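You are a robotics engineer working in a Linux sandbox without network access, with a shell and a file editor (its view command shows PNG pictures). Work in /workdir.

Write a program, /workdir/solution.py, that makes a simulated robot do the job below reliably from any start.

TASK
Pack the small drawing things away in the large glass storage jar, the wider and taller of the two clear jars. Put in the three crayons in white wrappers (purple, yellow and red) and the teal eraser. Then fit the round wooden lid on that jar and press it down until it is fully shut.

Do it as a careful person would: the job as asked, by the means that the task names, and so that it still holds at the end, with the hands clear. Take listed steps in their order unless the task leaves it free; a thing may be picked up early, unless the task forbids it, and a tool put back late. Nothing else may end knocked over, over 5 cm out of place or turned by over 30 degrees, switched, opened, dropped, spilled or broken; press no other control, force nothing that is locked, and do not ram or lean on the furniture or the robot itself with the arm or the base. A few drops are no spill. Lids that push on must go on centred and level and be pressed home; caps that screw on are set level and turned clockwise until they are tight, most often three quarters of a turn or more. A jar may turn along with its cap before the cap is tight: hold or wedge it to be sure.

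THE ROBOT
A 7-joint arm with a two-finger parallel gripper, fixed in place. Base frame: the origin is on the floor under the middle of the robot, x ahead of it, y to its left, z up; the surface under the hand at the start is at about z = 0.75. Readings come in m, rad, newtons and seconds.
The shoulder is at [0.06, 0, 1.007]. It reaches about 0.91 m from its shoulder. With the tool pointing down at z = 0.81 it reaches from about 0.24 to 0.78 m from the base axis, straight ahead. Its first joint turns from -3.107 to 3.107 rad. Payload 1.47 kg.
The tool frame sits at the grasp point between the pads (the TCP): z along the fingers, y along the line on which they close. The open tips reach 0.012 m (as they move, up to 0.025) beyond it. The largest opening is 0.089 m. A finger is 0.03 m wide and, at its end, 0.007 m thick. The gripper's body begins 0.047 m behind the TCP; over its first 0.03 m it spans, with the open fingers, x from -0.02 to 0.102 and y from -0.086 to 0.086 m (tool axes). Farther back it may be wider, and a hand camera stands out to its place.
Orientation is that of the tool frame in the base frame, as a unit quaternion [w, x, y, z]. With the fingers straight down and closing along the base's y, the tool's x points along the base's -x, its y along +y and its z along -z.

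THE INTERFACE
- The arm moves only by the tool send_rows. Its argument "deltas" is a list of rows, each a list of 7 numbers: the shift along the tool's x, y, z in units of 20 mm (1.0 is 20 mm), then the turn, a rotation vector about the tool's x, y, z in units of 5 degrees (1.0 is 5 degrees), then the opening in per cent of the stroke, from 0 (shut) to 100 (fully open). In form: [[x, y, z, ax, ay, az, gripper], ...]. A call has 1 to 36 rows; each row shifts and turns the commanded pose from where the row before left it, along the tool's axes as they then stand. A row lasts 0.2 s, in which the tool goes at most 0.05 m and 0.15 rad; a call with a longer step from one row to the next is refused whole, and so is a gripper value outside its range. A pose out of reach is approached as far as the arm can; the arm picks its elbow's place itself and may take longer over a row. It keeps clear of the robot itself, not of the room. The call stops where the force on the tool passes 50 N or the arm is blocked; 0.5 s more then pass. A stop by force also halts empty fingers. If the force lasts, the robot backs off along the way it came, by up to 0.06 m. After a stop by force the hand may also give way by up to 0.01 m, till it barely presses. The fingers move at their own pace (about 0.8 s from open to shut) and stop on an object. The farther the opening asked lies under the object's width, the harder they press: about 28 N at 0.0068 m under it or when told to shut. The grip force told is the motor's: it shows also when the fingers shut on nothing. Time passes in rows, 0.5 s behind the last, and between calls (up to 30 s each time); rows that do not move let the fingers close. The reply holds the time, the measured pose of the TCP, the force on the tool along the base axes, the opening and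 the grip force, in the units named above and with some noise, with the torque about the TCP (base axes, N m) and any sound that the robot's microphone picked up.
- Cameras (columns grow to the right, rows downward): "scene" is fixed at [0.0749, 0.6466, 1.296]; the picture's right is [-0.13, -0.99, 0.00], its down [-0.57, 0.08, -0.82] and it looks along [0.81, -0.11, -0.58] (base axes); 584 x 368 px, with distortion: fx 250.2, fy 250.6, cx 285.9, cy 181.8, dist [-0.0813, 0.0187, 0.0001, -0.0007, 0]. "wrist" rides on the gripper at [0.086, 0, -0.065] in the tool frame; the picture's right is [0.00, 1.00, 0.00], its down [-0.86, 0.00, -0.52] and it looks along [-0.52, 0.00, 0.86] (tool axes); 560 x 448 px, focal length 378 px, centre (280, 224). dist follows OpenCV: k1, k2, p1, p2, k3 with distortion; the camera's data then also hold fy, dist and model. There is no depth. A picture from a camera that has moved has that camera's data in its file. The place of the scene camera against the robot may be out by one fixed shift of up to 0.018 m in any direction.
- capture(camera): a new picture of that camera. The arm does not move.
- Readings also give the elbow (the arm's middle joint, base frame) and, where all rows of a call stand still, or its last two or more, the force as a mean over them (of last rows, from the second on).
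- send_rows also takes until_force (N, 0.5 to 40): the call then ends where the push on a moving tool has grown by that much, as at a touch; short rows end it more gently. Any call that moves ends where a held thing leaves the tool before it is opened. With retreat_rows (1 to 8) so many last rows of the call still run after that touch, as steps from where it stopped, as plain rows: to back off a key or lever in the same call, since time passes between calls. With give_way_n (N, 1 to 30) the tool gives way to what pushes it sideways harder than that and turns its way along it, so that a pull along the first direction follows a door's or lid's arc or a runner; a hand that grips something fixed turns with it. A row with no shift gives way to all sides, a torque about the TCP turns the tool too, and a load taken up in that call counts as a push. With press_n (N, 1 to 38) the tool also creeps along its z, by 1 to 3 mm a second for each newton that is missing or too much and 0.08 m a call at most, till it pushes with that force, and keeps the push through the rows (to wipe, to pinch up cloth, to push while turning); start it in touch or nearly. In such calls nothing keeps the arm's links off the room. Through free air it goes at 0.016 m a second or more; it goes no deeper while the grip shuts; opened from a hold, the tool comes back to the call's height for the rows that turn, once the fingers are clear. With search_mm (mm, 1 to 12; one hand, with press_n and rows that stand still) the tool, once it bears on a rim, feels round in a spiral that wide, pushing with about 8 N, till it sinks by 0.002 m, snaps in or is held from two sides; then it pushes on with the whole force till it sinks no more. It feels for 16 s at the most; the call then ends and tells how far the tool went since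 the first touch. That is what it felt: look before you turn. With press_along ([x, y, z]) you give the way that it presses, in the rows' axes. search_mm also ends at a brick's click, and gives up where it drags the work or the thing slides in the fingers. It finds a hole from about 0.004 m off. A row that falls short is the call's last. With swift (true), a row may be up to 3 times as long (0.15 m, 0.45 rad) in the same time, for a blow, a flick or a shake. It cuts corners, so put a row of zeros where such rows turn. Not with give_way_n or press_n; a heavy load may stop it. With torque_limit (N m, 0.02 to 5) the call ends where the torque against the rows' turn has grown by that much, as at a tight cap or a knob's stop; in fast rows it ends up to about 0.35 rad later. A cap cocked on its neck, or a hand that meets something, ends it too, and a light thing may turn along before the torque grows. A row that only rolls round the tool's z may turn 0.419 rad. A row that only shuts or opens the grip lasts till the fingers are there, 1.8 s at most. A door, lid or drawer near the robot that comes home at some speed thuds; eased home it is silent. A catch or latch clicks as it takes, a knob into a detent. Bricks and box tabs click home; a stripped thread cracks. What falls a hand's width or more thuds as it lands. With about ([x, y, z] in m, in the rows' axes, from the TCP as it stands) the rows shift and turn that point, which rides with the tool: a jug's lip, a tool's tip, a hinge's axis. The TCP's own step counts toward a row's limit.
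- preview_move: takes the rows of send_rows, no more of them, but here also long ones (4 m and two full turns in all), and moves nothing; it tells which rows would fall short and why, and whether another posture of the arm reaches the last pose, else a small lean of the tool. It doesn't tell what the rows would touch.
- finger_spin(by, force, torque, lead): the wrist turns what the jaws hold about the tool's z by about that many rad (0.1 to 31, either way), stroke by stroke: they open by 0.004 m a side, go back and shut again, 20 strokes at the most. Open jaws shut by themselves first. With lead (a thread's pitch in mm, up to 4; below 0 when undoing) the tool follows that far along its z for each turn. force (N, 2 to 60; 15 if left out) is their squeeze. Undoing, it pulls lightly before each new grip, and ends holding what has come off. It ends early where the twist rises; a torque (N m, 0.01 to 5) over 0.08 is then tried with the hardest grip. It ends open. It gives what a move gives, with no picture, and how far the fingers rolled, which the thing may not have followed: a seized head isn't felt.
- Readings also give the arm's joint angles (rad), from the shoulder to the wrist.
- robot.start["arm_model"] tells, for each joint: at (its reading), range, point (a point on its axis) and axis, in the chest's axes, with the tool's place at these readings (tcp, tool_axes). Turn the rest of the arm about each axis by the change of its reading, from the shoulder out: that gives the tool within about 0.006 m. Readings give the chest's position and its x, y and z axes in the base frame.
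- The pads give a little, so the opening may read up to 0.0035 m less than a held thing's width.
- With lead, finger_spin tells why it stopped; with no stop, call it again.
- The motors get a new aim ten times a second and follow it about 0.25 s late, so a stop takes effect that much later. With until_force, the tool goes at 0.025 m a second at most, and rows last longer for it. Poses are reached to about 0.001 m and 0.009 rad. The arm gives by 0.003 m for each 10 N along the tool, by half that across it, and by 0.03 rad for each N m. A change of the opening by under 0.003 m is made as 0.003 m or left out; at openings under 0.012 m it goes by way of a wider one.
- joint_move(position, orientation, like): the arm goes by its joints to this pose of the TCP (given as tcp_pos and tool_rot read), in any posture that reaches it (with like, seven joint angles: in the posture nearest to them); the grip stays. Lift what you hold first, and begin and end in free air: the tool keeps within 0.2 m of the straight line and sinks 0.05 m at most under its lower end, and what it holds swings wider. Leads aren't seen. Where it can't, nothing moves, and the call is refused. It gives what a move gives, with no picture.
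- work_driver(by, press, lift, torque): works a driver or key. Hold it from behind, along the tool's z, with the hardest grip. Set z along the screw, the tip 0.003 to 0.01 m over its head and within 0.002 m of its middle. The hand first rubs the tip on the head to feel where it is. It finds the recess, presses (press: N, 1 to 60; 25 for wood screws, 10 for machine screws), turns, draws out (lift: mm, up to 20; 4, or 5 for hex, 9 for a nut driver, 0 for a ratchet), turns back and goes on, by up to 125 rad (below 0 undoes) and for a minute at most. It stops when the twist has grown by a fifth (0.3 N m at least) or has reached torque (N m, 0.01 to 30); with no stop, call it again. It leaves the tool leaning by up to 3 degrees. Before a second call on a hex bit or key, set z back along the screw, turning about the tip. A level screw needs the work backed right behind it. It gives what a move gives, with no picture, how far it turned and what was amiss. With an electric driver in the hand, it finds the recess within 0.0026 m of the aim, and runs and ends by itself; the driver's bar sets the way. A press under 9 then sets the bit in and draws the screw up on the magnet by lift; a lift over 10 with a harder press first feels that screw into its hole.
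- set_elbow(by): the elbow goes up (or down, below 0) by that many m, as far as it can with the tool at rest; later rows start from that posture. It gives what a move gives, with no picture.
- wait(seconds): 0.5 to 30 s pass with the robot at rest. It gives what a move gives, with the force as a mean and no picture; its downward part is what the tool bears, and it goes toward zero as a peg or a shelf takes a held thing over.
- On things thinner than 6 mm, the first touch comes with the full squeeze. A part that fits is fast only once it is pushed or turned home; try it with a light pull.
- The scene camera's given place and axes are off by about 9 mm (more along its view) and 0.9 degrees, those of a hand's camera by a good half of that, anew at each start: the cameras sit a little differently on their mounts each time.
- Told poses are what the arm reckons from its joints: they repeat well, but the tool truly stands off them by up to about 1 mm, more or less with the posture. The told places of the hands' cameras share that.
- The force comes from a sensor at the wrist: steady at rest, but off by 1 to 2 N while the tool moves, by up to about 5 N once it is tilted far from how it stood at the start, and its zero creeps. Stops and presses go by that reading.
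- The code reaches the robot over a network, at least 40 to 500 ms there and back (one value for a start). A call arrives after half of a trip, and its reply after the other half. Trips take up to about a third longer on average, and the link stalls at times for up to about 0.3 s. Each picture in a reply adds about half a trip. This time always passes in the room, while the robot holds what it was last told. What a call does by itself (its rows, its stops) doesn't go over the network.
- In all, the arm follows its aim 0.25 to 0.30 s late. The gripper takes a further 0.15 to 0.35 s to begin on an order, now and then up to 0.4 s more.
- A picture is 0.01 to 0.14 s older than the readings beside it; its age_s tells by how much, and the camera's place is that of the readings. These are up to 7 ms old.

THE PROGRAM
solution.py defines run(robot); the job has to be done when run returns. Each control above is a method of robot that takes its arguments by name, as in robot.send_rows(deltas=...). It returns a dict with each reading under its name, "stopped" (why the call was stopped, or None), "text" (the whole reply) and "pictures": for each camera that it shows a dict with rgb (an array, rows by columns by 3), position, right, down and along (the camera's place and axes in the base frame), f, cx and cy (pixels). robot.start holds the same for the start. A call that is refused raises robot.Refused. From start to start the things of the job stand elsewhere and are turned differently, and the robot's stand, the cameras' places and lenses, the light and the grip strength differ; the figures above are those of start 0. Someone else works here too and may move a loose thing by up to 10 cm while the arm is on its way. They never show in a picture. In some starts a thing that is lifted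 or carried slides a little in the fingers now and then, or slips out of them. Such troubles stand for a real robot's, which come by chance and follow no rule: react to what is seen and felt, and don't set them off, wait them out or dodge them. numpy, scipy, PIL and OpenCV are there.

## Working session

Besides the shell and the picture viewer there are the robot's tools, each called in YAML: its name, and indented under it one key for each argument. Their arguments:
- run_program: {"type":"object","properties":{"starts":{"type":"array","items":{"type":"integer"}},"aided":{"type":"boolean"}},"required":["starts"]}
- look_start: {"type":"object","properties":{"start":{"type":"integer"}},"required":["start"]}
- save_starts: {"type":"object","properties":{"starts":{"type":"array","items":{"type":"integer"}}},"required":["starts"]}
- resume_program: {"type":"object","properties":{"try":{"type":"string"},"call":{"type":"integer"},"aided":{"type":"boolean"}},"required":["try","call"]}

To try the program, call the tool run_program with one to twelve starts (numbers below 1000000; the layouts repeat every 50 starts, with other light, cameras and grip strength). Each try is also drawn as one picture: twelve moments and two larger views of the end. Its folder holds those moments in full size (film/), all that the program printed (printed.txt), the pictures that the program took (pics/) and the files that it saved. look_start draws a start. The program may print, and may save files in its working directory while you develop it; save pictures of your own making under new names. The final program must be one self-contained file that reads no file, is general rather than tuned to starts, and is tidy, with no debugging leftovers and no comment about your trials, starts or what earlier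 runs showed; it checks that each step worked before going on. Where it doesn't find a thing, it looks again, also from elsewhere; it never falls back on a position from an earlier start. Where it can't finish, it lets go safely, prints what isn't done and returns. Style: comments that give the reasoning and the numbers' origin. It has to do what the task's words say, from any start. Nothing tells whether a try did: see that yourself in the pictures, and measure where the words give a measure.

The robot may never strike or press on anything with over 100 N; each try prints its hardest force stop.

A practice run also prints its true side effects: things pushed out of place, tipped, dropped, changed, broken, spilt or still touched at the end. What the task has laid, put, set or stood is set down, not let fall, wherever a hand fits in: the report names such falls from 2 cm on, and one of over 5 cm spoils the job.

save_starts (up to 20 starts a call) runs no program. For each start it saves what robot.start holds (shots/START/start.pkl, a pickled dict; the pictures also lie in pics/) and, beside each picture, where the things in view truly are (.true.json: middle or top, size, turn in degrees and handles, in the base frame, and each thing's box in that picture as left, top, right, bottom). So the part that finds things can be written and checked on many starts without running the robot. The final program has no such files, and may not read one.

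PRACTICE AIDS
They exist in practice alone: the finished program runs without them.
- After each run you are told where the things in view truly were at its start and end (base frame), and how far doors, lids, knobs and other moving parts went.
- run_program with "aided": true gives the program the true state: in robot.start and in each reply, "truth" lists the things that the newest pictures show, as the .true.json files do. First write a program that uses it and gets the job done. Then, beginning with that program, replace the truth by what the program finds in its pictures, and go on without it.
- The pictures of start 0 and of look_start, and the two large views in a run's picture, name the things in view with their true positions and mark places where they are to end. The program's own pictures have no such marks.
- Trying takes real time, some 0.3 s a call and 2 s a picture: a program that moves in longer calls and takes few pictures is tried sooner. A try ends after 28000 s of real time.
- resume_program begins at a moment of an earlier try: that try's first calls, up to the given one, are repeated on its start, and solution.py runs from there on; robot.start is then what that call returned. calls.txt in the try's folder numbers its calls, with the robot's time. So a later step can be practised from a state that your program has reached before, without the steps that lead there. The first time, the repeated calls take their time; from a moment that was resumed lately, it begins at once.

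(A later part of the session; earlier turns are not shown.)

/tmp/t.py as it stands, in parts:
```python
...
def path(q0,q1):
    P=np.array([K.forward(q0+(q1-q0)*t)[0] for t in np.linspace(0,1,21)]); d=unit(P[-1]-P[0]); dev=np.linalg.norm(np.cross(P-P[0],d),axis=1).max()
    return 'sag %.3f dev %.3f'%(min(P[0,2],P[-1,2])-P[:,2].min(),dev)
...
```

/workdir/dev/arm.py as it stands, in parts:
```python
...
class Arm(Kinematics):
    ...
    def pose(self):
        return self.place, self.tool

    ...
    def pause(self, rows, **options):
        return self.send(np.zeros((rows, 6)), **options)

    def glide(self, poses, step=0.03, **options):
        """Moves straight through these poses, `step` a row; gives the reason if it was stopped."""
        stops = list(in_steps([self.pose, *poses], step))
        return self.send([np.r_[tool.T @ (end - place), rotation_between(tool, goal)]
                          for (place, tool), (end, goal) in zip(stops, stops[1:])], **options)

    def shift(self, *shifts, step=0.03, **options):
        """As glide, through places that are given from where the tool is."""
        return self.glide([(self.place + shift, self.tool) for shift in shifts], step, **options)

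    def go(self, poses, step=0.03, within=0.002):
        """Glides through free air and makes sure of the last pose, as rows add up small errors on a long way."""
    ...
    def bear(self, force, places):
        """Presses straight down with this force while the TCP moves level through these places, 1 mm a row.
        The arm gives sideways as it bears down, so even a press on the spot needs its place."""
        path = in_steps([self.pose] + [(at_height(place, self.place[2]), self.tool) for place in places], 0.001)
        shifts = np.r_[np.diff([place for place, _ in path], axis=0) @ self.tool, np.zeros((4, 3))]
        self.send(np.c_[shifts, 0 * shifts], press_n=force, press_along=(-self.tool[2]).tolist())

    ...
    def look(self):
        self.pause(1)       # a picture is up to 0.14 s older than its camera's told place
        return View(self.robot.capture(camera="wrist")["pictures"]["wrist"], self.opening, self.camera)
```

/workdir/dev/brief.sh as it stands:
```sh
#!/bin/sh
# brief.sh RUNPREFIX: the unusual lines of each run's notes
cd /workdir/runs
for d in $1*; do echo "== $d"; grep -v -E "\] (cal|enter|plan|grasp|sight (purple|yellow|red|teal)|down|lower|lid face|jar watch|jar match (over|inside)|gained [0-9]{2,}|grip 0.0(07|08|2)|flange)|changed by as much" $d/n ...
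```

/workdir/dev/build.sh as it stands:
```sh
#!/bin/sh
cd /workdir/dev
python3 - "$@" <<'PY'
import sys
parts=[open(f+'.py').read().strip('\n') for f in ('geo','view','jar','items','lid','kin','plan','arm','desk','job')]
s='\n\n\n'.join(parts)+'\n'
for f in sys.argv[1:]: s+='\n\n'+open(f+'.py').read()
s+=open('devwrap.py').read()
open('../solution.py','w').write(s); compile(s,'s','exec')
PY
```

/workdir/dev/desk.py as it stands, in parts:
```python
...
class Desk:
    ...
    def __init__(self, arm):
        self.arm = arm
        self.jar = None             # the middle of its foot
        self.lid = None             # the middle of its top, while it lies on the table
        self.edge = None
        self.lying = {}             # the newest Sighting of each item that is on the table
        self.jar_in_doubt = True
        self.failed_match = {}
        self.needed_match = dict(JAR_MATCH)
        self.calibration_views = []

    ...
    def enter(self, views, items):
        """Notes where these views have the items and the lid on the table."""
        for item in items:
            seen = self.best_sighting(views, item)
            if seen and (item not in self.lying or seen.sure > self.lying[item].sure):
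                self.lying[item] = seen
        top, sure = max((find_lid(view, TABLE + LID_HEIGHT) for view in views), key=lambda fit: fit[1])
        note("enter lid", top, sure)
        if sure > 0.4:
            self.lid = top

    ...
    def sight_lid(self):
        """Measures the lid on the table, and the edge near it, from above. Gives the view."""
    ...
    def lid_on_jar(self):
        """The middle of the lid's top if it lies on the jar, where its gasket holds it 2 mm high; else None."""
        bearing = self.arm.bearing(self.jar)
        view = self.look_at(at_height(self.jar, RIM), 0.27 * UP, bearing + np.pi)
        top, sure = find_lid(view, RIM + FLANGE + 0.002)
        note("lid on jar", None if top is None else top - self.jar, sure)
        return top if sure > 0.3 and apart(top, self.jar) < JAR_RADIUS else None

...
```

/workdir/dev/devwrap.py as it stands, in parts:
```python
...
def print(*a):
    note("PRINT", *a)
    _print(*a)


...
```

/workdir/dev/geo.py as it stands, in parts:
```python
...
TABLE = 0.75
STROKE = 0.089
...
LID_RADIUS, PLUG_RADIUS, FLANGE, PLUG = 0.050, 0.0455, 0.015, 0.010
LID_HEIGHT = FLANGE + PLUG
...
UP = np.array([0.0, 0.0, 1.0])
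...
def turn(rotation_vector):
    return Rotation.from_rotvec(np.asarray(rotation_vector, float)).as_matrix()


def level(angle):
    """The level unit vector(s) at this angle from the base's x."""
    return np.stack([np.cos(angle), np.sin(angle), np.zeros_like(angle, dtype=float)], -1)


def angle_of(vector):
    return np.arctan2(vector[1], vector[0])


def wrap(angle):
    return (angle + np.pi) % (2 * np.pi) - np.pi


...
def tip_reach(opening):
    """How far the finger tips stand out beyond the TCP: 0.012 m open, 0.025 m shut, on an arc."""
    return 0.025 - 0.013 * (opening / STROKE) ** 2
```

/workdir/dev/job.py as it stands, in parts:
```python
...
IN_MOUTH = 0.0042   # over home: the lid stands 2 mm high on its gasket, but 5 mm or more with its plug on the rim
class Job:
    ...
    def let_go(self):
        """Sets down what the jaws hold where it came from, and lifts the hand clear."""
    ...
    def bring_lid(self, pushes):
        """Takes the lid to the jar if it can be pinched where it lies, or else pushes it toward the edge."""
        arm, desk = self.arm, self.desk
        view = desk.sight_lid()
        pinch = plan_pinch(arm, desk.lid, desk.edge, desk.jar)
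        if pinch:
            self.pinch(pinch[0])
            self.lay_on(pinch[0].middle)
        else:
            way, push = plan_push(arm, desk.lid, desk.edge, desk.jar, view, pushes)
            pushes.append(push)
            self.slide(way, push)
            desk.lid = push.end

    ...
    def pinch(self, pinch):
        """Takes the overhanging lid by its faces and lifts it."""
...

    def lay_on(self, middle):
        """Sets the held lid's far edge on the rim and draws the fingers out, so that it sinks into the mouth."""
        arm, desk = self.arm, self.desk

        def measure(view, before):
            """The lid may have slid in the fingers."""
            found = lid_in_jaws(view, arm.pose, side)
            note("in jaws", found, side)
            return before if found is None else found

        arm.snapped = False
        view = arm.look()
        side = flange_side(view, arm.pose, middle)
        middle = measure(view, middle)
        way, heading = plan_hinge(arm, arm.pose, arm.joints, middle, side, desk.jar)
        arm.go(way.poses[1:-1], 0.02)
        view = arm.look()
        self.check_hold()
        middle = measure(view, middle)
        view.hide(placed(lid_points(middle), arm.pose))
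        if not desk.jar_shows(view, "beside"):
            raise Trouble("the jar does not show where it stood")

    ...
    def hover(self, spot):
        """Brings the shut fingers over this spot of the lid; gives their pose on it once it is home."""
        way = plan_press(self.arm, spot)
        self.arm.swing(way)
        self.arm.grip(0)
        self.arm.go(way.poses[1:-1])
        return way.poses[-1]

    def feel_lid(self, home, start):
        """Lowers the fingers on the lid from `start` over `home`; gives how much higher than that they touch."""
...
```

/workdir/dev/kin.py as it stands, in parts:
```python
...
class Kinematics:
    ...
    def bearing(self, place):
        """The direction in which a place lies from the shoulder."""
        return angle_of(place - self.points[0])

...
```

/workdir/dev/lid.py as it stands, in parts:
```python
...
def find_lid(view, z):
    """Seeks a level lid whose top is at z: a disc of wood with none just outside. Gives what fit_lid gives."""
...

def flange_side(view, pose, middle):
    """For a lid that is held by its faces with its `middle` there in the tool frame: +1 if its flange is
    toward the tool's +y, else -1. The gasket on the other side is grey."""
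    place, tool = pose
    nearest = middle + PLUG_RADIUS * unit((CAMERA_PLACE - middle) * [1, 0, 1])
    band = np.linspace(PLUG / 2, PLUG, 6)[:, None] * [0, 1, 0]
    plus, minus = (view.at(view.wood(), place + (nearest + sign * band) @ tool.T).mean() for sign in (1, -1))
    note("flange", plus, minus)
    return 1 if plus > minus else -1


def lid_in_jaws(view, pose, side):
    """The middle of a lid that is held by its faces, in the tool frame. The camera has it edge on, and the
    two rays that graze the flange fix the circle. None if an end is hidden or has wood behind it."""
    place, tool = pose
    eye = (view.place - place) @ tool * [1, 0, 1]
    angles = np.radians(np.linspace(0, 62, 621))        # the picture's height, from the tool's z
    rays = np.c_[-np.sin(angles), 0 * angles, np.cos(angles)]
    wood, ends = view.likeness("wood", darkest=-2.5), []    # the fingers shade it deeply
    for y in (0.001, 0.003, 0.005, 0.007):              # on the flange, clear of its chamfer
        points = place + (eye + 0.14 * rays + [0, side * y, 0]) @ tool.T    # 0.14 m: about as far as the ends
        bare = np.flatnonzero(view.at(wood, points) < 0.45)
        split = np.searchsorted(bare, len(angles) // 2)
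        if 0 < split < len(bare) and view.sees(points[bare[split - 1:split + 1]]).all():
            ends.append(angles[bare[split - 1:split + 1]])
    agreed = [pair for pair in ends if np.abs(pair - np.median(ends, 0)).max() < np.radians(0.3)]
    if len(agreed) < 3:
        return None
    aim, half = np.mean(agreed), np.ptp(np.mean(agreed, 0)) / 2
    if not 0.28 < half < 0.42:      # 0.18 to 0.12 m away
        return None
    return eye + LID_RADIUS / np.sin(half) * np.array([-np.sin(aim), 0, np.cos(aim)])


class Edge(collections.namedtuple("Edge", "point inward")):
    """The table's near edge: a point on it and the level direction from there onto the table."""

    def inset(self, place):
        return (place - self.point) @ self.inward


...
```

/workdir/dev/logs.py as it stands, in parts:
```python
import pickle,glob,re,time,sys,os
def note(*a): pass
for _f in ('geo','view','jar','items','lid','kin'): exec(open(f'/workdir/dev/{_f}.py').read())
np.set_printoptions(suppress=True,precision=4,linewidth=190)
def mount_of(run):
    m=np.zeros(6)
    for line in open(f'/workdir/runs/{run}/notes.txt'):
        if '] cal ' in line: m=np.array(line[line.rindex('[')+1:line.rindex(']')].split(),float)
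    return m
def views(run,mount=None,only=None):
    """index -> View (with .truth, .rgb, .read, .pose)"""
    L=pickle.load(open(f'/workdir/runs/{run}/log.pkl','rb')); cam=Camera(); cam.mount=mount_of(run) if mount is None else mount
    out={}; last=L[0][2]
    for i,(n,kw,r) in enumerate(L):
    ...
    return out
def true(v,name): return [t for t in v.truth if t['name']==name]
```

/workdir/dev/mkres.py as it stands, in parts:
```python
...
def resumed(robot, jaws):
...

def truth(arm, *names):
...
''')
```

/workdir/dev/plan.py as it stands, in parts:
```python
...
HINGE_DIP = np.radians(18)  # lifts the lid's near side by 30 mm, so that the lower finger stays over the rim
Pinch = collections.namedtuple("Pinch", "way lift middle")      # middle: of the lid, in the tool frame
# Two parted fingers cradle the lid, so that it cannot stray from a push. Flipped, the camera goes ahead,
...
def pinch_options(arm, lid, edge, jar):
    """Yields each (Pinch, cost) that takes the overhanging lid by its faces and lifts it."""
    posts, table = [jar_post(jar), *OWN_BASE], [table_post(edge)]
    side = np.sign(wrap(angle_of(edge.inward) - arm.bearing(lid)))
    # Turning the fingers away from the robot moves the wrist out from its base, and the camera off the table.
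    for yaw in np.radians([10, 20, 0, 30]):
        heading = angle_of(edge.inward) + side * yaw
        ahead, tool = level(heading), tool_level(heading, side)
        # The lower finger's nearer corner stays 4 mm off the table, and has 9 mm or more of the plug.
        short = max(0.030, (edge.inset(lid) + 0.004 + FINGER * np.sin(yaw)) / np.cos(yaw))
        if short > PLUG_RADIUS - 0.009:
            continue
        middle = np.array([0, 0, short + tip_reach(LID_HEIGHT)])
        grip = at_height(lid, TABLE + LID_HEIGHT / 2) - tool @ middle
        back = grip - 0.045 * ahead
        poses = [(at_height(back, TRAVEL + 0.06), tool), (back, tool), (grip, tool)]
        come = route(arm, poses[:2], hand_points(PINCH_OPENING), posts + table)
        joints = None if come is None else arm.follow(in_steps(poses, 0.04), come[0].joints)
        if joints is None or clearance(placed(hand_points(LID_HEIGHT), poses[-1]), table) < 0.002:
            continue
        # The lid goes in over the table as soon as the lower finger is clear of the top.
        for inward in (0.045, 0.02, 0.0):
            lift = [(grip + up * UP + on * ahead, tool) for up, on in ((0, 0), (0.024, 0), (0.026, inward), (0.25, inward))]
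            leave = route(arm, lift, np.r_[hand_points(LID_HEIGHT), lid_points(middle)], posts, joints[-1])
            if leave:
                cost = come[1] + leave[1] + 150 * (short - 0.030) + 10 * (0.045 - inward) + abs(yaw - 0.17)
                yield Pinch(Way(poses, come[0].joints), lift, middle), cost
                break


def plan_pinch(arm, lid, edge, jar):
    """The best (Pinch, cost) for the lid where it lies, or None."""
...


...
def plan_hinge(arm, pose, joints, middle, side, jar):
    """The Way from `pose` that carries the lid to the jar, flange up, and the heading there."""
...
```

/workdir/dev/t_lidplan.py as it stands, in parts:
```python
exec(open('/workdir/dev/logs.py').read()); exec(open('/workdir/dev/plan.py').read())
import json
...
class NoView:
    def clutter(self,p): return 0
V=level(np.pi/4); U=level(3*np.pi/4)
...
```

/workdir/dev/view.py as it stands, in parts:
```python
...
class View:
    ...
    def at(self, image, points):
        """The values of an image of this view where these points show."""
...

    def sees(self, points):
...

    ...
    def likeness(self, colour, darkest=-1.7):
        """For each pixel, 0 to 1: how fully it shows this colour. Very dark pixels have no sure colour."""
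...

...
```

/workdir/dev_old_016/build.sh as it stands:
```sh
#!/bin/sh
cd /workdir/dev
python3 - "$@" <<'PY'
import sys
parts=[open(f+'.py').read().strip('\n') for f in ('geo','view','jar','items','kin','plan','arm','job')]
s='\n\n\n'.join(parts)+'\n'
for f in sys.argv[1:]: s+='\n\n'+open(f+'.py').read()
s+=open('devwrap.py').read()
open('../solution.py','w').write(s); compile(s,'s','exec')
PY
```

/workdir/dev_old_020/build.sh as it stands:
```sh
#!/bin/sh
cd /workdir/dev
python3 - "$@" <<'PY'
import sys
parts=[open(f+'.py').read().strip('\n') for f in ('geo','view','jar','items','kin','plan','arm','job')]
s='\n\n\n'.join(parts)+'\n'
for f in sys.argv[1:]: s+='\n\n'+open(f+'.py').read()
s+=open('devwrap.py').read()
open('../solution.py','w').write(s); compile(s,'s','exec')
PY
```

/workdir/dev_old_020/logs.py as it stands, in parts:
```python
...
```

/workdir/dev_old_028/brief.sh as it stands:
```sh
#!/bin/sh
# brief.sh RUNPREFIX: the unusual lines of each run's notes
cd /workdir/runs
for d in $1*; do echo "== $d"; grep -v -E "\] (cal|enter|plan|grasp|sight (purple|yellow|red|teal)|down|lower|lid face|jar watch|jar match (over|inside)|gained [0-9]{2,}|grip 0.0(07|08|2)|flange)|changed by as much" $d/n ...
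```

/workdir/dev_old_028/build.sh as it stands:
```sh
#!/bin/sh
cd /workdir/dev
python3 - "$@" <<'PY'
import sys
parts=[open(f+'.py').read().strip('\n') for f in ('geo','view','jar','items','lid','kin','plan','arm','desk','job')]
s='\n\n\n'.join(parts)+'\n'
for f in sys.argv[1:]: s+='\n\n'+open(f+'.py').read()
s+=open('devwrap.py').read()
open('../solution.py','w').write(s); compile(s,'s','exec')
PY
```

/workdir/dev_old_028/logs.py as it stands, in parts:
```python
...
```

```bash
cd /workdir; python3 - <<'EOF'
def sub(f,a,b):
    s=open(f).read(); assert s.count(a)==1,(f,a,s.count(a)); open(f,'w').write(s.replace(a,b))
s=open('dev/lid.py').read()
a=s.index('def flange_side'); b=s.index('class Edge')
s=s[:a]+'''def lid_on_table(views):
    """The middle of the flange's upper face and its fit. A lid that lies upside down has that face 10 mm
    lower, which from 0.38 m makes its outline 1.3 mm narrower all round: only one of the heights fits well."""
    return max((find_lid(view, TABLE + top) for view in views for top in (LID_HEIGHT, FLANGE)), key=lambda fit: fit[1])


def flange_middle(view, pose, side):
    """For a lid that lies square to the y axis of `pose`, its flange on that `side`: its middle in that frame.
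    The camera has it edge on, and the two rays that graze the flange fix the circle.
    None if an end is not there, is hidden, or has wood behind it."""
    place, axes = pose
    eye = (view.place - place) @ axes * [1, 0, 1]
    angles = np.radians(np.linspace(0, 62, 621))        # the picture's height, from the tool's z
    rays = np.c_[-np.sin(angles), 0 * angles, np.cos(angles)]
    wood, ends = view.likeness("wood", darkest=-2.5), []    # the fingers shade it deeply
    for y in (0.001, 0.003, 0.005, 0.007, 0.009):       # on the flange, clear of its chamfer
        points = place + (eye + 0.14 * rays + [0, side * y, 0]) @ axes.T    # 0.14 m: about as far as the ends
        bare = np.flatnonzero(view.at(wood, points) < 0.45)
        split = np.searchsorted(bare, len(angles) // 2)
        if 0 < split < len(bare) and view.sees(points[bare[split - 1:split + 1]]).all():
            ends.append(angles[bare[split - 1:split + 1]])
    agreed = [pair for pair in ends if np.abs(pair - np.median(ends, 0)).max() < np.radians(0.3)]
    if len(agreed) < 4:
        return None
    aim, half = np.mean(agreed), np.ptp(np.mean(agreed, 0)) / 2
    if not 0.28 < half < 0.42:      # 0.18 to 0.12 m away
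        return None
    return eye + LID_RADIUS / np.sin(half) * np.array([-np.sin(aim), 0, np.cos(aim)])


def lid_in_jaws(view, pose, side):
    """The middle of a lid that is held by its faces, in the tool frame, or None. One that has slid out to
    the finger tips sags about them; it is given as the straight lid that has the same far edge."""
    place, tool = pose
    tips, far = tip_reach(LID_HEIGHT) * UP, LID_RADIUS * UP
    for angle in sorted(np.linspace(-0.3, 0.3, 13), key=abs):
        sag = turn([angle, 0, 0])
        middle = flange_middle(view, (place + tool @ (tips - sag @ tips), tool @ sag), side)
        if middle is not None:
            note("sag", angle)
            return tips + sag @ (middle + far - tips) - far
    return None


'''+s[b:]
open('dev/lid.py','w').write(s)
EOF
cat > dev/t_inj2.py <<'EOF'
import sys; sys.path.insert(0,'/workdir/dev')
from logs import *
N=[]
def note(*a): N.append(a)
for run in sorted(os.listdir('/workdir/runs')):
    if not re.match(sys.argv[1],run) or not os.path.exists(f'/workdir/runs/{run}/notes.txt'): continue
    ls=[l for l in open(f'/workdir/runs/{run}/notes.txt') if '] in jaws' in l]
    idx=[int(l[1:l.index(']')])-1 for l in ls]
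    if not idx: continue
    V=views(run,only=idx+[3]); out=[]
    for i,l in zip(idx,ls):
        v=V[i]; N.clear(); t0=time.process_time(); m=lid_in_jaws(v,v.pose,1)
        t=true(v,'lid'); tm=(np.array(t[0]['centre'])-v.pose[0])@v.pose[1] if t else None
        print(run,i,l.split('jaws')[1].strip(),'->',m,N[-1][1:] if N else '','true',tm,'%.2f'%(time.process_time()-t0))
EOF
python3 dev/t_inj2.py '02[5-9]' | sed 's/np.float64//' | tr -s ' '
```

```text
025_start1 158 [0.0011 0. 0.0558] 1 -> [0.0012 0. 0.0556] true [ 0.0011 -0.0004 0.0544] 0.00
025_start1 161 [0.0005 0. 0.0558] 1 -> [0.0006 0. 0.0557] true [0.0007 0.0003 0.0553] 0.00
025_start19 173 [0.0004 0. 0.0562] 1 -> [0.0004 0. 0.0562] true [0.0013 0.0003 0.0557] 0.00
025_start19 176 [0.0003 0. 0.0556] 1 -> [0.0003 0. 0.0555] true [0.0005 0. 0.0549] 0.00
025_start2 145 [0.0022 0. 0.0534] 1 -> [0.0024 0. 0.0532] true [0.0014 0.0002 0.0519] 0.00
025_start2 148 [0.0022 0. 0.0531] 1 -> [0.0023 0. 0.0531] true [ 0.0011 -0.0003 0.0524] 0.00
025_start21 168 [0.0001 0. 0.0546] 1 -> [0.0002 0. 0.0546] true [0.0005 0.0005 0.0552] 0.00
025_start21 171 [0.0004 0. 0.0542] 1 -> [0.0005 0. 0.0542] true [0.0003 0.0005 0.055 ] 0.00
025_start25 225 [-0.0002 0. 0.0562] 1 -> [-0.0003 0. 0.0562] true [-0.0006 0.0003 0.0571] 0.00
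025_start25 228 [0.0005 0. 0.056 ] 1 -> [0.0005 0. 0.056 ] true [-0.0003 -0. 0.0564] 0.00
025_start3 154 [0.0033 0. 0.055 ] 1 -> [0.0033 0. 0.0548] true [0.0022 0.0003 0.0548] 0.00
025_start3 157 [0.0033 0. 0.0553] 1 -> [0.0034 0. 0.0552] true [ 0.0021 -0.0003 0.0545] 0.00
026_start17 155 [0.001 0. 0.0539] 1 -> [0.001 0. 0.054] true [0.0008 0.0004 0.0541] 0.00
026_start17 158 [0.0017 0. 0.0531] 1 -> [0.0016 0. 0.0531] true [0.001 0.0001 0.0536] 0.00
026_start22 167 [0.0009 0. 0.0561] 1 -> [0.0009 0. 0.0561] true [ 0.0017 -0. 0.0572] 0.00
026_start22 170 [0.0011 0. 0.0556] 1 -> [0.0011 0. 0.0555] true [0.0025 0.0015 0.0562] 0.00
026_start23 154 [0.0008 0. 0.0549] 1 -> [0.0007 0. 0.0549] true [0.0005 0.0001 0.054 ] 0.00
026_start23 157 [0.0013 0. 0.0585] 1 -> [0.0013 0. 0.0585] true [ 0.0001 -0.0004 0.058 ] 0.00
026_start31 142 [0. 0. 0.0568] 1 -> [0.0001 0. 0.0567] true [-0.0006 -0.0001 0.0568] 0.00
026_start31 145 [-0.0001 0. 0.0565] 1 -> [0.0001 0. 0.0563] true [-0. 0.0002 0.0561] 0.00
026_start32 223 [0.0022 0. 0.0552] 1 -> [0.0022 0. 0.0552] true [0.0027 0.0004 0.0534] 0.00
026_start32 226 [0.0019 0. 0.0545] 1 -> [0.0019 0. 0.0545] true [ 0.003 -0.0001 0.0535] 0.00
026_start35 238 [-0.0014 0. 0.057 ] 1 -> [-0.0014 0. 0.057 ] true [-0.0011 0.0003 0.0548] 0.00
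026_start35 241 [-0.0007 0. 0.0557] 1 -> [-0.0006 0. 0.0555] true [-0.0007 0.0007 0.0553] 0.00
026_start35 285 [-0.0011 0. 0.0569] 1 -> [-0.0011 0. 0.0565] true [-0.0007 0.0015 0.0545] 0.00
026_start35 288 [-0. 0. 0.0555] 1 -> [0. 0. 0.0555] true [-0.0006 0.0018 0.0554] 0.00
026_start35 335 [-0.001 0. 0.058] 1 -> [-0.0008 0. 0.0578] true [-0.0009 0.0003 0.0561] 0.00
026_start35 338 [-0.0001 0. 0.0563] 1 -> [0.0002 0. 0.0562] true [-0.0006 0.0001 0.0554] 0.00
026_start39 217 [0.0005 0. 0.0572] 1 -> [0.0006 0. 0.0571] true [-0.0003 0.0008 0.0545] 0.00
026_start39 220 [0.0014 0. 0.0623] 1 -> [0.0015 0. 0.0623] true [ 0.0008 -0.0003 0.0598] 0.00
026_start65 141 [-0.001 0. 0.0592] 1 -> [-0.0009 0. 0.0591] true [-0.0005 -0.0007 0.0597] 0.00
026_start65 144 [-0.0012 0. 0.0591] 1 -> [-0.0011 0. 0.0591] true [-0.0008 -0.0001 0.0593] 0.00
028_start10 169 [0.0008 0. 0.0556] 1 -> [0.0008 0. 0.0555] true [ 0.0008 -0.0003 0.0551] 0.00
028_start10 172 [0.0003 0. 0.0585] 1 -> [0.0003 0. 0.0584] true [0.0008 0.0003 0.0577] 0.00
028_start11 153 [-0.0017 0. 0.0562] 1 -> [-0.0016 0. 0.0561] true [-0.0002 -0.0002 0.0545] 0.00
028_start11 156 [-0.0013 0. 0.0551] 1 -> [-0.0012 0. 0.055 ] true [-0.0005 -0.0003 0.055 ] 0.00
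028_start35 143 [-0.0014 0. 0.0571] 1 -> [-0.0013 0. 0.057 ] true [-0.0011 0.0008 0.0556] 0.00
028_start35 146 [-0.0004 0. 0.0558] 1 -> [-0.0004 0. 0.0558] true [-0.0007 0.0004 0.0547] 0.00
028_start39 154 [-0.0016 0. 0.0558] 1 -> [-0.0014 0. 0.0556] true [-0.0027 0.0009 0.0539] 0.00
028_start39 158 [-0.0015 0. 0.0556] 1 -> [-0.0015 0. 0.0556] true [-0.0031 0.0005 0.0542] 0.00
028_start7 169 [-0.0002 0. 0.0542] 1 -> [-0.0002 0. 0.0541] true [-0.0002 0. 0.0537] 0.00
028_start7 172 [0.0005 0. 0.0541] 1 -> [0.0005 0. 0.0541] true [-0.0002 0.0003 0.0536] 0.00
028_start8 153 [0.0001 0. 0.0559] 1 -> [0.0001 0. 0.056 ] true [-0.0012 -0. 0.0556] 0.00
028_start8 156 [-0.0001 0. 0.0555] 1 -> [-0.0001 0. 0.0555] true [-0.0009 -0.0002 0.0555] 0.00
028_start9 180 [-0.0009 0. 0.0541] 1 -> [-0.001 0. 0.054] true [-0.0014 0.0009 0.0533] 0.00
028_start9 184 [-0.0016 0. 0.0544] 1 -> [-0.0017 0. 0.0543] true [-0.0014 0.0006 0.054 ] 0.00
029_start10 228 [0.0013 0. 0.0551] 1 -> [0.0013 0. 0.0551] true [0.0015 0.0005 0.054 ] 0.00
029_start10 271 None 1 -> None true [0.0018 0.0038 0.0658] 0.02
029_start10 275 None 1 -> None true [0.0013 0.0008 0.0664] 0.02
029_start12 163 [0.0003 0. 0.057 ] 1 -> [0.0003 0. 0.057 ] true [-0.0003 -0.0002 0.0564] 0.00
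029_start12 166 [0.0006 0. 0.0568] 1 -> [0.0007 0. 0.0567] true [0.0001 0.0002 0.0563] 0.00
029_start13 235 [-0.0002 0. 0.0545] 1 -> [-0.0002 0. 0.0545] true [-0.0001 0.0002 0.0537] 0.00
029_start13 239 [0.0013 0. 0.0592] 1 -> [0.0015 0. 0.059 ] true [0.0011 0.0004 0.0593] 0.00
029_start24 142 [-0.0007 0. 0.0555] 1 -> [-0.0007 0. 0.0555] true [0.0002 0.0009 0.0544] 0.00
029_start24 145 [-0.0006 0. 0.0546] 1 -> [-0.0006 0. 0.0544] true [0.0006 0.0007 0.0544] 0.00
029_start26 185 [0.0014 0. 0.0551] 1 -> [0.0014 0. 0.0552] true [0.0005 0.0006 0.0553] 0.00
029_start26 188 [0.0016 0. 0.0552] 1 -> [0.0016 0. 0.0552] true [0.0004 0.0004 0.0557] 0.00
029_start27 140 [0.0003 0. 0.055 ] 1 -> [0.0003 0. 0.0549] true [0.0012 0.0009 0.0539] 0.00
029_start27 143 [0.0007 0. 0.0536] 1 -> [0.0007 0. 0.0537] true [0.0009 0.0007 0.0543] 0.00
029_start28 140 [-0.0014 0. 0.0566] 1 -> [-0.0014 0. 0.0567] true [ 0.0009 -0.0009 0.0559] 0.00
029_start28 143 [-0.0014 0. 0.0555] 1 -> [-0.0014 0. 0.0555] true [ 0.0007 -0.0007 0.0561] 0.00
029_start4 141 [0.0008 0. 0.0558] 1 -> [0.0008 0. 0.0558] true [ 0.0006 -0.0006 0.0533] 0.00
029_start4 144 [0.0002 0. 0.0546] 1 -> [0.0002 0. 0.0545] true [0.0004 0. 0.0538] 0.00
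```

```bash
cd /workdir; cp dev_old_028/lid.py dev/lid.py; python3 - <<'EOF'
def sub(f,a,b):
    s=open(f).read(); assert s.count(a)==1,(f,a,s.count(a)); open(f,'w').write(s.replace(a,b))
s=open('dev/lid.py').read()
a=s.index('def flange_side'); b=s.index('def lid_in_jaws')
s=s[:a]+'''def lid_on_table(views):
    """As find_lid, for the flange's upper face. A lid that lies upside down has that face 10 mm lower,
    which from 0.38 m draws its outline in by 1.3 mm all round: only the right height fits well."""
    return max((find_lid(view, TABLE + top) for view in views for top in (LID_HEIGHT, FLANGE)), key=lambda fit: fit[1])


'''+s[b:]
open('dev/lid.py','w').write(s)
sub('dev/lid.py','''    """The middle of a lid that is held by its faces, in the tool frame. The camera has it edge on, and the
    two rays that graze the flange fix the circle. None if an end is hidden or has wood behind it."""''','''    """The middle, in the tool frame, of a lid that is held by its faces with the flange on that side of y.
    The camera has it edge on, and the two rays that graze the flange fix the circle.
    None if an end is hidden or has wood behind it."""''')
sub('dev/desk.py','''max((find_lid(view, TABLE + LID_HEIGHT) for view in views), key=lambda fit: fit[1])''','lid_on_table(views)')
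sub('dev/desk.py','''find_lid(view, TABLE + LID_HEIGHT)''','lid_on_table([view])')
sub('dev/desk.py','''# the middle of its top, while it lies on the table''','''# the middle of its flange's upper face, while it lies on the table''')
sub('dev/plan.py','''Pinch = collections.namedtuple("Pinch", "way lift middle")      # middle: of the lid, in the tool frame''','''# middle: of the lid, in the tool frame; side: the sign of the tool's y on which the flange is
Pinch = collections.namedtuple("Pinch", "way lift middle side")''')
sub('dev/plan.py','''    side = np.sign(wrap(angle_of(edge.inward) - arm.bearing(lid)))
''','''    side = np.sign(wrap(angle_of(edge.inward) - arm.bearing(lid)))
    flange = side if lid[2] > TABLE + FLANGE + PLUG / 2 else -side
''')
sub('dev/plan.py','''stays 4 mm off the table, and has 9 mm or more of the plug.''','''stays 4 mm off the table. With under 12 mm of the plug the lid would sag.''')
sub('dev/plan.py','PLUG_RADIUS - 0.009','PLUG_RADIUS - 0.012')
sub('dev/plan.py','lift, middle), cost','lift, middle, flange), cost')
sub('dev/job.py','self.lay_on(pinch[0].middle)','self.lay_on(pinch[0].middle, pinch[0].side)')
sub('dev/job.py','def lay_on(self, middle):','def lay_on(self, middle, side):')
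sub('dev/job.py','''        view = arm.look()
        side = flange_side(view, arm.pose, middle)
        middle = measure(view, middle)
''','''        middle = measure(arm.look(), middle)
''')
EOF
sed -i 's/def clutter(self,p): return 0/def clutter(self): return 0\n    def at(self,a,p): return np.zeros(len(p))/' dev/t_lidplan.py
(python3 dev/t_lidplan.py $(seq 0 19) > /tmp/l1.txt 2>&1 & python3 dev/t_lidplan.py $(seq 20 39) > /tmp/l2.txt 2>&1; wait); cat /tmp/l1.txt /tmp/l2.txt | cut -c1-220
cat > dev/x8.py <<'EOF'
def run(robot):
    job = resumed(robot, STROKE)
    arm, desk = job.arm, job.desk
    lid = desk.jar + [0.0063, -0.0005, 0.181]
    outward = level(angle_of(lid - desk.jar))
    home = job.hover(desk.jar + 0.036 * outward)
    job.feel_lid(home, 0.035)
    for f in (5, 8, 12, 16, 20):
        arm.bear(f, [home[0]])
        note("bear", f, arm.place - home[0], arm.now["wrist_force"], truth(arm, "lid", "glass storage jar"))
    for far in np.arange(0.003, 0.02, 0.003):
        arm.bear(5, [home[0] - far * outward])
        note("draw", far, arm.place - home[0], arm.now["wrist_force"], truth(arm, "lid", "glass storage jar"))
        if arm.place[2] - home[0][2] < IN_MOUTH:
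            break
    job.let_go()
EOF
python3 dev/mkres.py 029_start10; dev/build.sh res x8
```

```text
2 e0.435 u-0.22 jar(-0.09,0.14)  push(-30,-85,f1 r0.3) pinch yaw 20 side 1 cost 0.6 q4 2.59 | hinge 60 | hinge 60 costs 4.8 0.5 0.5 0.0 6.4s
5 e0.385 u-0.27 jar(-0.18,0.06)  push(-60,-85,f0 r-0.3) pinch yaw 10 side 1 cost 0.0 q4 2.55 | hinge 60 | hinge 60 costs 4.6 0.2 0.3 0.0 2.3s
6 e0.435 u-0.22 jar(-0.15,0.24)  push(-103,38,f0 r0.0) push(-60,-123,f1 r0.0) pinch yaw 10 side 1 cost 0.0 q4 2.35 | hinge 60 | hinge 60 costs 4.9 1.6 0.4 0.2 0.1 8.1s
11 e0.435 u-0.22 jar(-0.14,0.16)  push(-84,71,f1 r-0.3) push(-60,-156,f1 r0.0) pinch yaw 10 side 1 cost 0.0 q4 2.42 | hinge 60 | hinge 60 costs 7.7 2.0 0.3 0.3 0.0 9.3s
12 e0.435 u-0.22 jar(-0.13,0.16)  push(-55,95,f1 r-0.3) push(-60,-180,f1 r0.0) pinch yaw 10 side 1 cost 0.0 q4 2.52 | hinge 60 | hinge 60 costs 7.4 2.2 0.4 0.3 0.0 9.9s
14 e0.435 u-0.27 jar(-0.24,0.23)  push(-110,-0,f0 r0.0) push(0,-85,f1 r0.0) pinch yaw 10 side 1 cost 0.0 q4 2.36 | hinge 60 | hinge 60 costs 6.3 1.6 0.4 0.2 0.1 10.9s
15 e0.435 u-0.22 jar(-0.09,0.19)  push(-38,32,f1 r0.0) push(-30,-117,f1 r0.0) pinch yaw 20 side 1 cost 0.3 q4 2.46 | hinge 60 | hinge 60 costs 4.9 2.2 0.4 0.3 0.0 9.1s
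16 e0.435 u-0.22 jar(-0.15,0.21)  push(-103,38,f1 r-0.3) push(-30,-123,f1 r0.0) pinch yaw 10 side 1 cost 0.0 q4 2.46 | hinge 60 | hinge 60 costs 6.6 1.7 0.4 0.3 0.0 12.7s
17 e0.435 u-0.22 jar(-0.15,0.24)  push(-120,-85,f1 r-0.3) pinch yaw 10 side 1 cost 0.0 q4 2.50 | hinge 60 | hinge 60 costs 4.8 0.4 0.3 0.1 6.6s
21 e0.435 u-0.27 jar(-0.17,0.19)  push(30,-85,f1 r0.3) pinch yaw 20 side 1 cost 0.9 q4 2.62 | hinge 60 | hinge 60 costs 4.8 0.6 0.6 0.0 6.4s
22 e0.485 u-0.22 jar(-0.16,0.24)  push(-103,38,f0 r0.0) push(-30,-123,f1 r0.0) pinch yaw 10 side 1 cost 0.0 q4 2.41 | hinge 50 | hinge 60 costs 5.1 1.8 0.4 0.2 0.7 12.5s
26 e0.435 u-0.22 jar(-0.12,0.14)  push(-55,95,f1 r-0.3) push(-90,-180,f1 r0.0) pinch yaw 10 side 1 cost 0.0 q4 2.42 | hinge 60 | hinge 60 costs 7.6 2.1 0.3 0.3 0.0 9.1s
28 e0.435 u-0.27 jar(-0.16,0.11)  push(-30,-85,f1 r0.3) pinch yaw 20 side 1 cost 0.3 q4 2.43 | hinge 60 | hinge 60 costs 4.7 0.2 0.2 0.0 4.5s
31 e0.385 u-0.22 jar(-0.14,0.21)  push(-84,71,f1 r0.0) push(-30,-156,f1 r0.0) pinch yaw 10 side 1 cost 0.0 q4 2.54 | hinge 60 | hinge 60 costs 6.0 2.0 0.5 0.4 0.0 9.4s
37 e0.435 u-0.22 jar(-0.12,0.22)  push(-84,71,f1 r0.0) push(-90,-156,f1 r0.0) pinch yaw 10 side 1 cost 0.0 q4 2.31 | hinge 60 | hinge 60 costs 5.1 1.9 0.4 0.3 0.0 10.1s
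39 e0.385 u-0.27 jar(-0.22,0.23)  push(-110,-0,f0 r0.0) push(-120,-85,f1 r0.0) pinch yaw 10 side 1 cost 0.0 q4 1.95 | hinge 60 | hinge 60 costs 5.8 1.1 0.3 0.2 0.0 9.3s
```

resume_program:
  try: "029_start10"
  call: 286
  aided: true

```text
start 10: the program crashed; ended at 672 s after 6 calls; force stops 0; side effects: none; picture: runs/030_start10/film.png
truly, at the start (base frame, m): crayon middle [0.41, 0.352, 0.754], turned 108.0 degrees; glass storage jar middle [0.521, 0.511, 0.832], turned 63.0 degrees; crayon middle [0.393, 0.608, 0.754], turned -66.0 degrees; crayon middle [0.1, 0.61, 0.754], turned -40.0 degrees; eraser middle [0.206, 0.711, 0.756], turned -168.0 degrees
truly, at the end (base frame, m): crayon middle [0.535, 0.5, 0.759], turned 81.0 degrees; glass storage jar middle [0.535, 0.499, 0.832], turned 54.0 degrees; crayon middle [0.541, 0.501, 0.774], turned 120.0 degrees; crayon middle [0.536, 0.504, 0.767], turned 176.0 degrees; eraser middle [0.196, 0.745, 0.761], turned 164.0 degrees; wooden paint box lid middle [0.662, 0.612, 0.837], turned to 112.0 degrees (shut 0.0, open 112.0); glass jar middle [0.732, 0.513, 0.802], turned 135.0 degrees; lid middle [0.461, 0.637, 0.774], turned 140.0 degrees; blue paintbrush middle [0.765, 0.401, 0.852], turned -5.0 degrees; bamboo slats middle [0.547, 0.701, 0.762], turned to 100.8 degrees (shut 100.0, open 0.0); bamboo slats middle [0.551, 0.697, 0.757], turned to 86.1 degrees (shut 58.0, open 0.0); bamboo slats middle [0.537, 0.711, 0.76], turned to 1.1 degrees (shut 48.0, open 0.0); pencil middle [0.594, 0.706, 0.754], turned 142.0 degrees; bamboo slats middle [0.525, 0.723, 0.756], turned to 8.5 degrees (shut -9.0, open 0.0); yellow paintbrush middle [0.815, 0.405, 0.852], turned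 115.0 degrees; bamboo slats middle [0.513, 0.735, 0.754], turned to -16.6 degrees (shut -17.0, open 0.0)
truly, parts that move: brass hook turns from 0 (shut) to 80 (open) degrees: 80 at the start, 80 to 80 on the way, 80 at the end; wooden paint box lid turns from 0 (shut) to 112 (open) degrees: 112 at the start, 112 to 112 on the way, 112 at the end; bamboo slats turns from 100 (shut) to 0 (open) degrees: 100.2 at the start, 100.2 to 100.2 on the way, 100.2 at the end; bamboo slats turns from 58 (shut) to 0 (open) degrees: 57.9 at the start, 57.9 to 57.9 on the way, 57.9 at the end; bamboo slats turns from 48 (shut) to 0 (open) degrees: 47.8 at the start, 47.8 to 47.8 on the way, 47.8 at the end; bamboo slats turns from 30 (shut) to 0 (open) degrees: -0 at the start, -0 to -0 on the way, -0 at the end; bamboo slats turns from -9 (shut) to 0 (open) degrees: -8.8 at the start, -8.8 to -8.8 on the way, -8.8 at the end; bamboo slats turns from -17 (shut) to 0 (open) degrees: -17 at the start, -17 to -17 on the way, -17 at the end
Traceback (most recent call last):
  File "solution.py", line 1794, in run
    _run(_Spy(robot))
    ~~~~^^^^^^^^^^^^^
  File "solution.py", line 1745, in run
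    job.feel_lid(home, 0.035)
    ~~~~~~~~~~~~^^^^^^^^^^^^^
  File "solution.py", line 1661, in feel_lid
    raise Trouble("the fingers do not find it on the jar")
<run_path>.Trouble: the fingers do not find it on the jar
```

```bash
cd /workdir; dev/brief.sh 029_start24; cat > dev/x8.py <<'EOF'
LONG, SIDE = 0.011, 0.0
_hp = hinge_poses
def hinge_poses(jar, middle, heading, side):
    return _hp(jar + LONG * level(heading) + SIDE * level(heading + np.pi / 2), middle, heading, side)

def run(robot):
    job = resumed(robot, 0.05)
    arm, desk = job.arm, job.desk
    job.outside = []
    while True:
        try:
            job.let_go(); job.bring_lid([])
        except Trouble as t:
            note(t); continue
        if desk.lid is None: break
    job.let_go()
    lid = desk.lid_on_jar()
    note(truth(arm, "lid", "glass storage jar"))
    outward = level(angle_of(lid - desk.jar))
    home = job.hover(desk.jar + 0.036 * outward)
    job.feel_lid(home, 0.035)
    for f in (5, 8, 12, 16, 20):
        arm.bear(f, [home[0]])
        note("bear", f, arm.place - home[0], arm.now["wrist_force"], truth(arm, "lid", "glass storage jar"))
    for far in np.arange(0.003, 0.02, 0.003):
        arm.bear(5, [home[0] - far * outward])
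        note("draw", far, arm.place - home[0], arm.now["wrist_force"], truth(arm, "lid", "glass storage jar"))
        if arm.place[2] - home[0][2] < IN_MOUTH:
            break
    job.let_go()
EOF
python3 dev/mkres.py 029_start24; dev/build.sh res x8
```

```text
== 029_start24
[19] jar [0.5753 0.3865 0.75  ] [0.5755 0.3857 0.75  ] 0.720 9.600
[120] sight lid [0.5735 0.1911 0.775 ] 1.000 (np.float64(0.10600459775339394), np.float64(45.320937277061574))
[120] push [0.5735 0.1911 0.775 ] [-0.0178 -0.1033  0.    ] (3.141592653589793, 0.05, 0) [ 0.4547  0.399  -0.      1.2222 -0.      1.5204  2.1962]
[134] sight lid [0.5564 0.0889 0.775 ] 1.000 (np.float64(0.020926223439072175), np.float64(45.094875845093))
[134] pinch [0.    0.    0.054] 55.095 [-0.7636 -0.2909  0.1722  2.4586  1.6173  1.5898  2.5414]
[139] at lid [-0.0006 -0.0001 -0.0011] [0.4, 1.1, 0.5] [-0.637  0.826  0.178  2.239  1.648  1.438  1.642]
[143] in jaws [-0.0007  0.      0.0555] 1
[146] in jaws [-0.0006  0.      0.0546] 1
[146] jar match beside 0.763 1.332
[150] hinge 60.000 [-0.0004  0.0005 -0.0025] [1.0, 1.1, 0.6] [-0.188  0.579  0.522  1.78   1.197  1.087  2.512]
[159] lid on jar [-0.0006  0.0031  0.181 ] 0.931
[167] feel [-0.0001 -0.0001  0.0013] [0.1, 0.0, -0.3]
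[171]     heard: snap
[171] press 12 [ 0.0005 -0.0022 -0.    ] [ 0.      0.001  -0.0013] [-0.2, 1.8, 11.1] True
[172] press 20 [ 0.0005 -0.0023 -0.    ] [ 0.      0.0009 -0.0013] [-2.8, 1.3, 20.6] True
[177] feel [-0.0005  0.0002 -0.    ] [0.2, 0.1, 0.1]
[178] PRINT done: all four things are in the jar, and it is shut
```

resume_program:
  try: "029_start24"
  call: 129
  aided: true

```text
start 24: the program did not end by itself; ended at 35122 s after 18873 calls; force stops 0; side effects: none; picture: runs/031_start24/film.png
truly, at the start (base frame, m): crayon middle [0.315, 0.462, 0.754], turned 127.0 degrees; glass storage jar middle [0.575, 0.385, 0.832], turned 78.0 degrees; crayon middle [0.406, 0.53, 0.754], turned -97.0 degrees; crayon middle [0.12, 0.552, 0.754], turned 10.0 degrees; eraser middle [0.27, 0.581, 0.756], turned 173.0 degrees
truly, at the end (base frame, m): crayon middle [0.582, 0.389, 0.762], turned 114.0 degrees; glass storage jar middle [0.575, 0.385, 0.832], turned 78.0 degrees; crayon middle [0.571, 0.383, 0.762], turned -59.0 degrees; crayon middle [0.573, 0.39, 0.771], turned -158.0 degrees; eraser middle [0.569, 0.372, 0.77], turned -161.0 degrees; lid middle [0.63, 0.021, 0.763], turned 155.0 degrees
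truly, parts that move: wooden paint box lid turns from 0 (shut) to 112 (open) degrees: 112 at the start, 112 to 112 on the way, 112 at the end; bamboo slats turns from 100 (shut) to 0 (open) degrees: 100.2 at the start, 100.2 to 100.2 on the way, 100.2 at the end; bamboo slats turns from 48 (shut) to 0 (open) degrees: 47.8 at the start, 47.8 to 47.8 on the way, 47.8 at the end; bamboo slats turns from 30 (shut) to 0 (open) degrees: -0 at the start, -0 to -0 on the way, -0 at the end; bamboo slats turns from -9 (shut) to 0 (open) degrees: -8.8 at the start, -8.8 to -8.8 on the way, -8.8 at the end; bamboo slats turns from -17 (shut) to 0 (open) degrees: -17 at the start, -17 to -17 on the way, -17 at the end; bamboo slats turns from 30 (shut) to 0 (open) degrees: 0 at the start, 0 to 0 on the way, 0 at the end; bamboo slats turns from 30 (shut) to 0 (open) degrees: 2.3 at the start, 2.3 to 2.3 on the way, 2.3 at the end
```

```bash
cd /workdir; dev/brief.sh 031
```

```text
== 031_start24grep: 031_start24/notes.txt: No such file or directory
```

```bash
cd /workdir; ls runs/031_start24; ls runs/031_start24/pics | wc -l; du -sh runs/031_start24; head -c 600 runs/031_start24/printed.txt; sed -n 125,200p runs/031_start24/calls.txt | tr '\n' ';'; df -h /workdir | tail -1
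```

```text
calls.txt
film
film.png
pics
printed.txt
solution.py
6616
1.3G	runs/031_start24
125 210.0 s send_rows;126 215.2 s send_rows;127 216.1 s send_rows;128 217.9 s send_rows;129 220.3 s send_rows;130 222.3 s send_rows;131 225.3 s joint_move;132 226.1 s send_rows;133 226.2 s capture;134 227.6 s joint_move;135 228.4 s send_rows;136 228.5 s capture;137 230.8 s joint_move;138 232.4 s send_rows;139 232.5 s capture;140 233.8 s joint_move;141 234.6 s send_rows;142 234.6 s capture;143 238.5 s joint_move;144 240.3 s send_rows;145 244.8 s send_rows;146 245.6 s send_rows;147 248.6 s send_rows;148 250.4 s send_rows;149 255.2 s send_rows;150 256.0 s send_rows;151 256.1 s capture;152 260.1 s send_rows;153 260.9 s send_rows;154 260.9 s capture;155 262.2 s send_rows;156 264.2 s send_rows;157 265.8 s send_rows;158 267.2 s send_rows;159 268.8 s send_rows;160 270.5 s joint_move;161 275.3 s send_rows;162 277.1 s send_rows;163 278.9 s send_rows;164 280.5 s send_rows;165 282.1 s send_rows;166 285.5 s send_rows;167 287.3 s send_rows;168 291.5 s joint_move;169 292.3 s send_rows;170 292.4 s capture;171 293.8 s joint_move;172 294.6 s send_rows;173 294.7 s capture;174 296.2 s joint_move;175 297.0 s send_rows;176 297.1 s capture;177 298.2 s joint_move;178 299.0 s send_rows;179 299.1 s capture;180 302.9 s joint_move;181 304.7 s send_rows;182 309.1 s send_rows;183 309.9 s send_rows;184 312.9 s send_rows;185 314.8 s send_rows;186 319.6 s send_rows;187 320.4 s send_rows;188 320.4 s capture;189 324.4 s send_rows;190 325.2 s send_rows;191 325.2 s capture;192 326.7 s send_rows;193 328.3 s send_rows;194 330.7 s joint_move;195 335.5 s send_rows;196 337.5 s send_rows;197 340.1 s send_rows;198 341.7 s send_rows;199 343.3 s send_rows;200 346.7 s send_rows;/dev/vda        252G  5.9G   76G   8% /
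```

View /workdir/runs/031_start24/film.png

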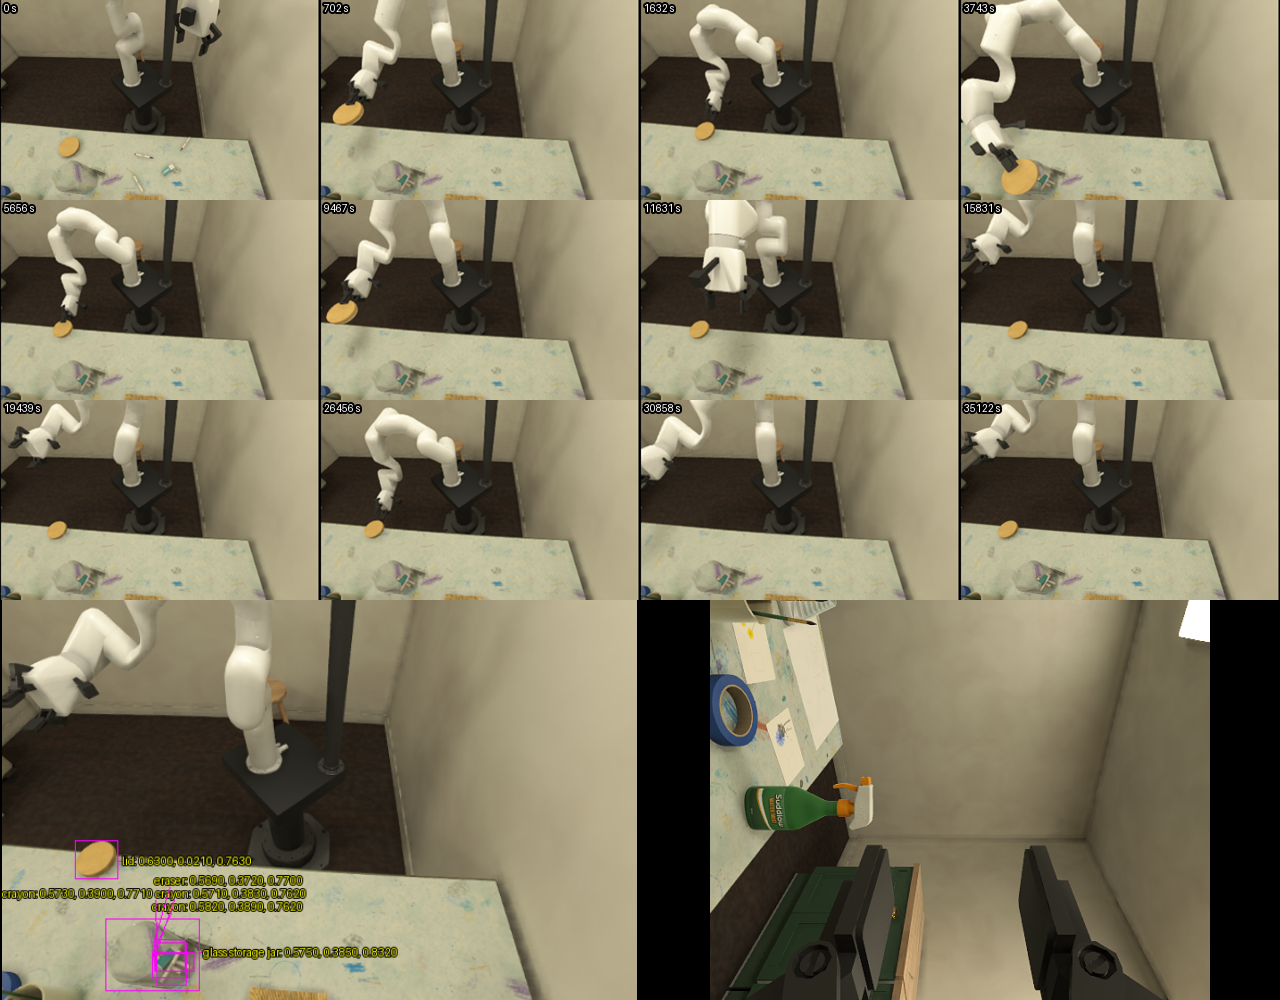

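```bash
cd /workdir; rm -rf runs/031_start24/pics; grep -h "\] hinge" runs/02[5-9]*/notes.txt | sed 's/\[ /[/' | awk '{printf "%s ",$6}'; echo; cat > dev/x8.py <<'EOF'
LONG, SIDE = 0.008, 0.0

def run(robot):
    job = resumed(robot, 0.05)
    arm, desk = job.arm, job.desk
    job.outside = []
    job.let_go()
    desk.sight_lid()
    pinch = plan_pinch(arm, desk.lid, desk.edge, desk.jar)[0]
    job.pinch(pinch)
    middle, side = pinch.middle, pinch.side
    way, heading = plan_hinge(arm, arm.pose, arm.joints, middle, side, desk.jar)
    arm.go(way.poses[1:-1], 0.02)
    middle = lid_in_jaws(arm.look(), arm.pose, side)
    place, tool = hinge_poses(desk.jar + LONG * level(heading) + SIDE * level(heading + np.pi / 2), middle, heading, side)[-1]
    arm.go([(place + 0.015 * UP, tool)], 0.01, within=0.0007)
    arm.glide([(place - 0.009 * UP, tool)], 0.002, until_force=2)
    note("hinge", arm.place - place)
    arm.jaws = LID_HEIGHT + 0.005
    arm.shift(0.002 * side * tool[:, 1])
    arm.pause(3)
    arm.shift(-0.036 * level(heading), step=0.002)
    job.let_go()
    lid = desk.lid_on_jar()
    note(truth(arm, "lid", "glass storage jar"))
    outward = level(angle_of(lid - desk.jar))
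    home = job.hover(desk.jar + 0.036 * outward)
    job.feel_lid(home, 0.035)
    for f in (5, 8, 12, 16, 20):
        arm.bear(f, [home[0]])
        note("bear", f, arm.place - home[0], arm.now["wrist_force"], truth(arm, "lid", "glass storage jar"))
    for far in np.arange(0.003, 0.02, 0.003):
        arm.bear(5, [home[0] - far * outward])
        note("draw", far, arm.place - home[0], arm.now["wrist_force"], truth(arm, "lid", "glass storage jar"))
        if arm.place[2] - home[0][2] < IN_MOUTH:
            break
    job.let_go()
EOF
dev/build.sh res x8
```

```text
-0.0021] -0.0004] 0.0031] -0.002 -0.0015] -0.0003] -0.0013] -0.0017] -0.0018] -0.0019] -0.0016] -0.005 -0.0025] -0.001 -0.0001] -0.0007] -0.0004] -0.0023] -0.0026] -0.0009] -0.0012] -0.0027] 0.003 -0.0014] -0.0015] -0.0025] -0.0013] -0.0025] -0.0001] -0.0013] 
```

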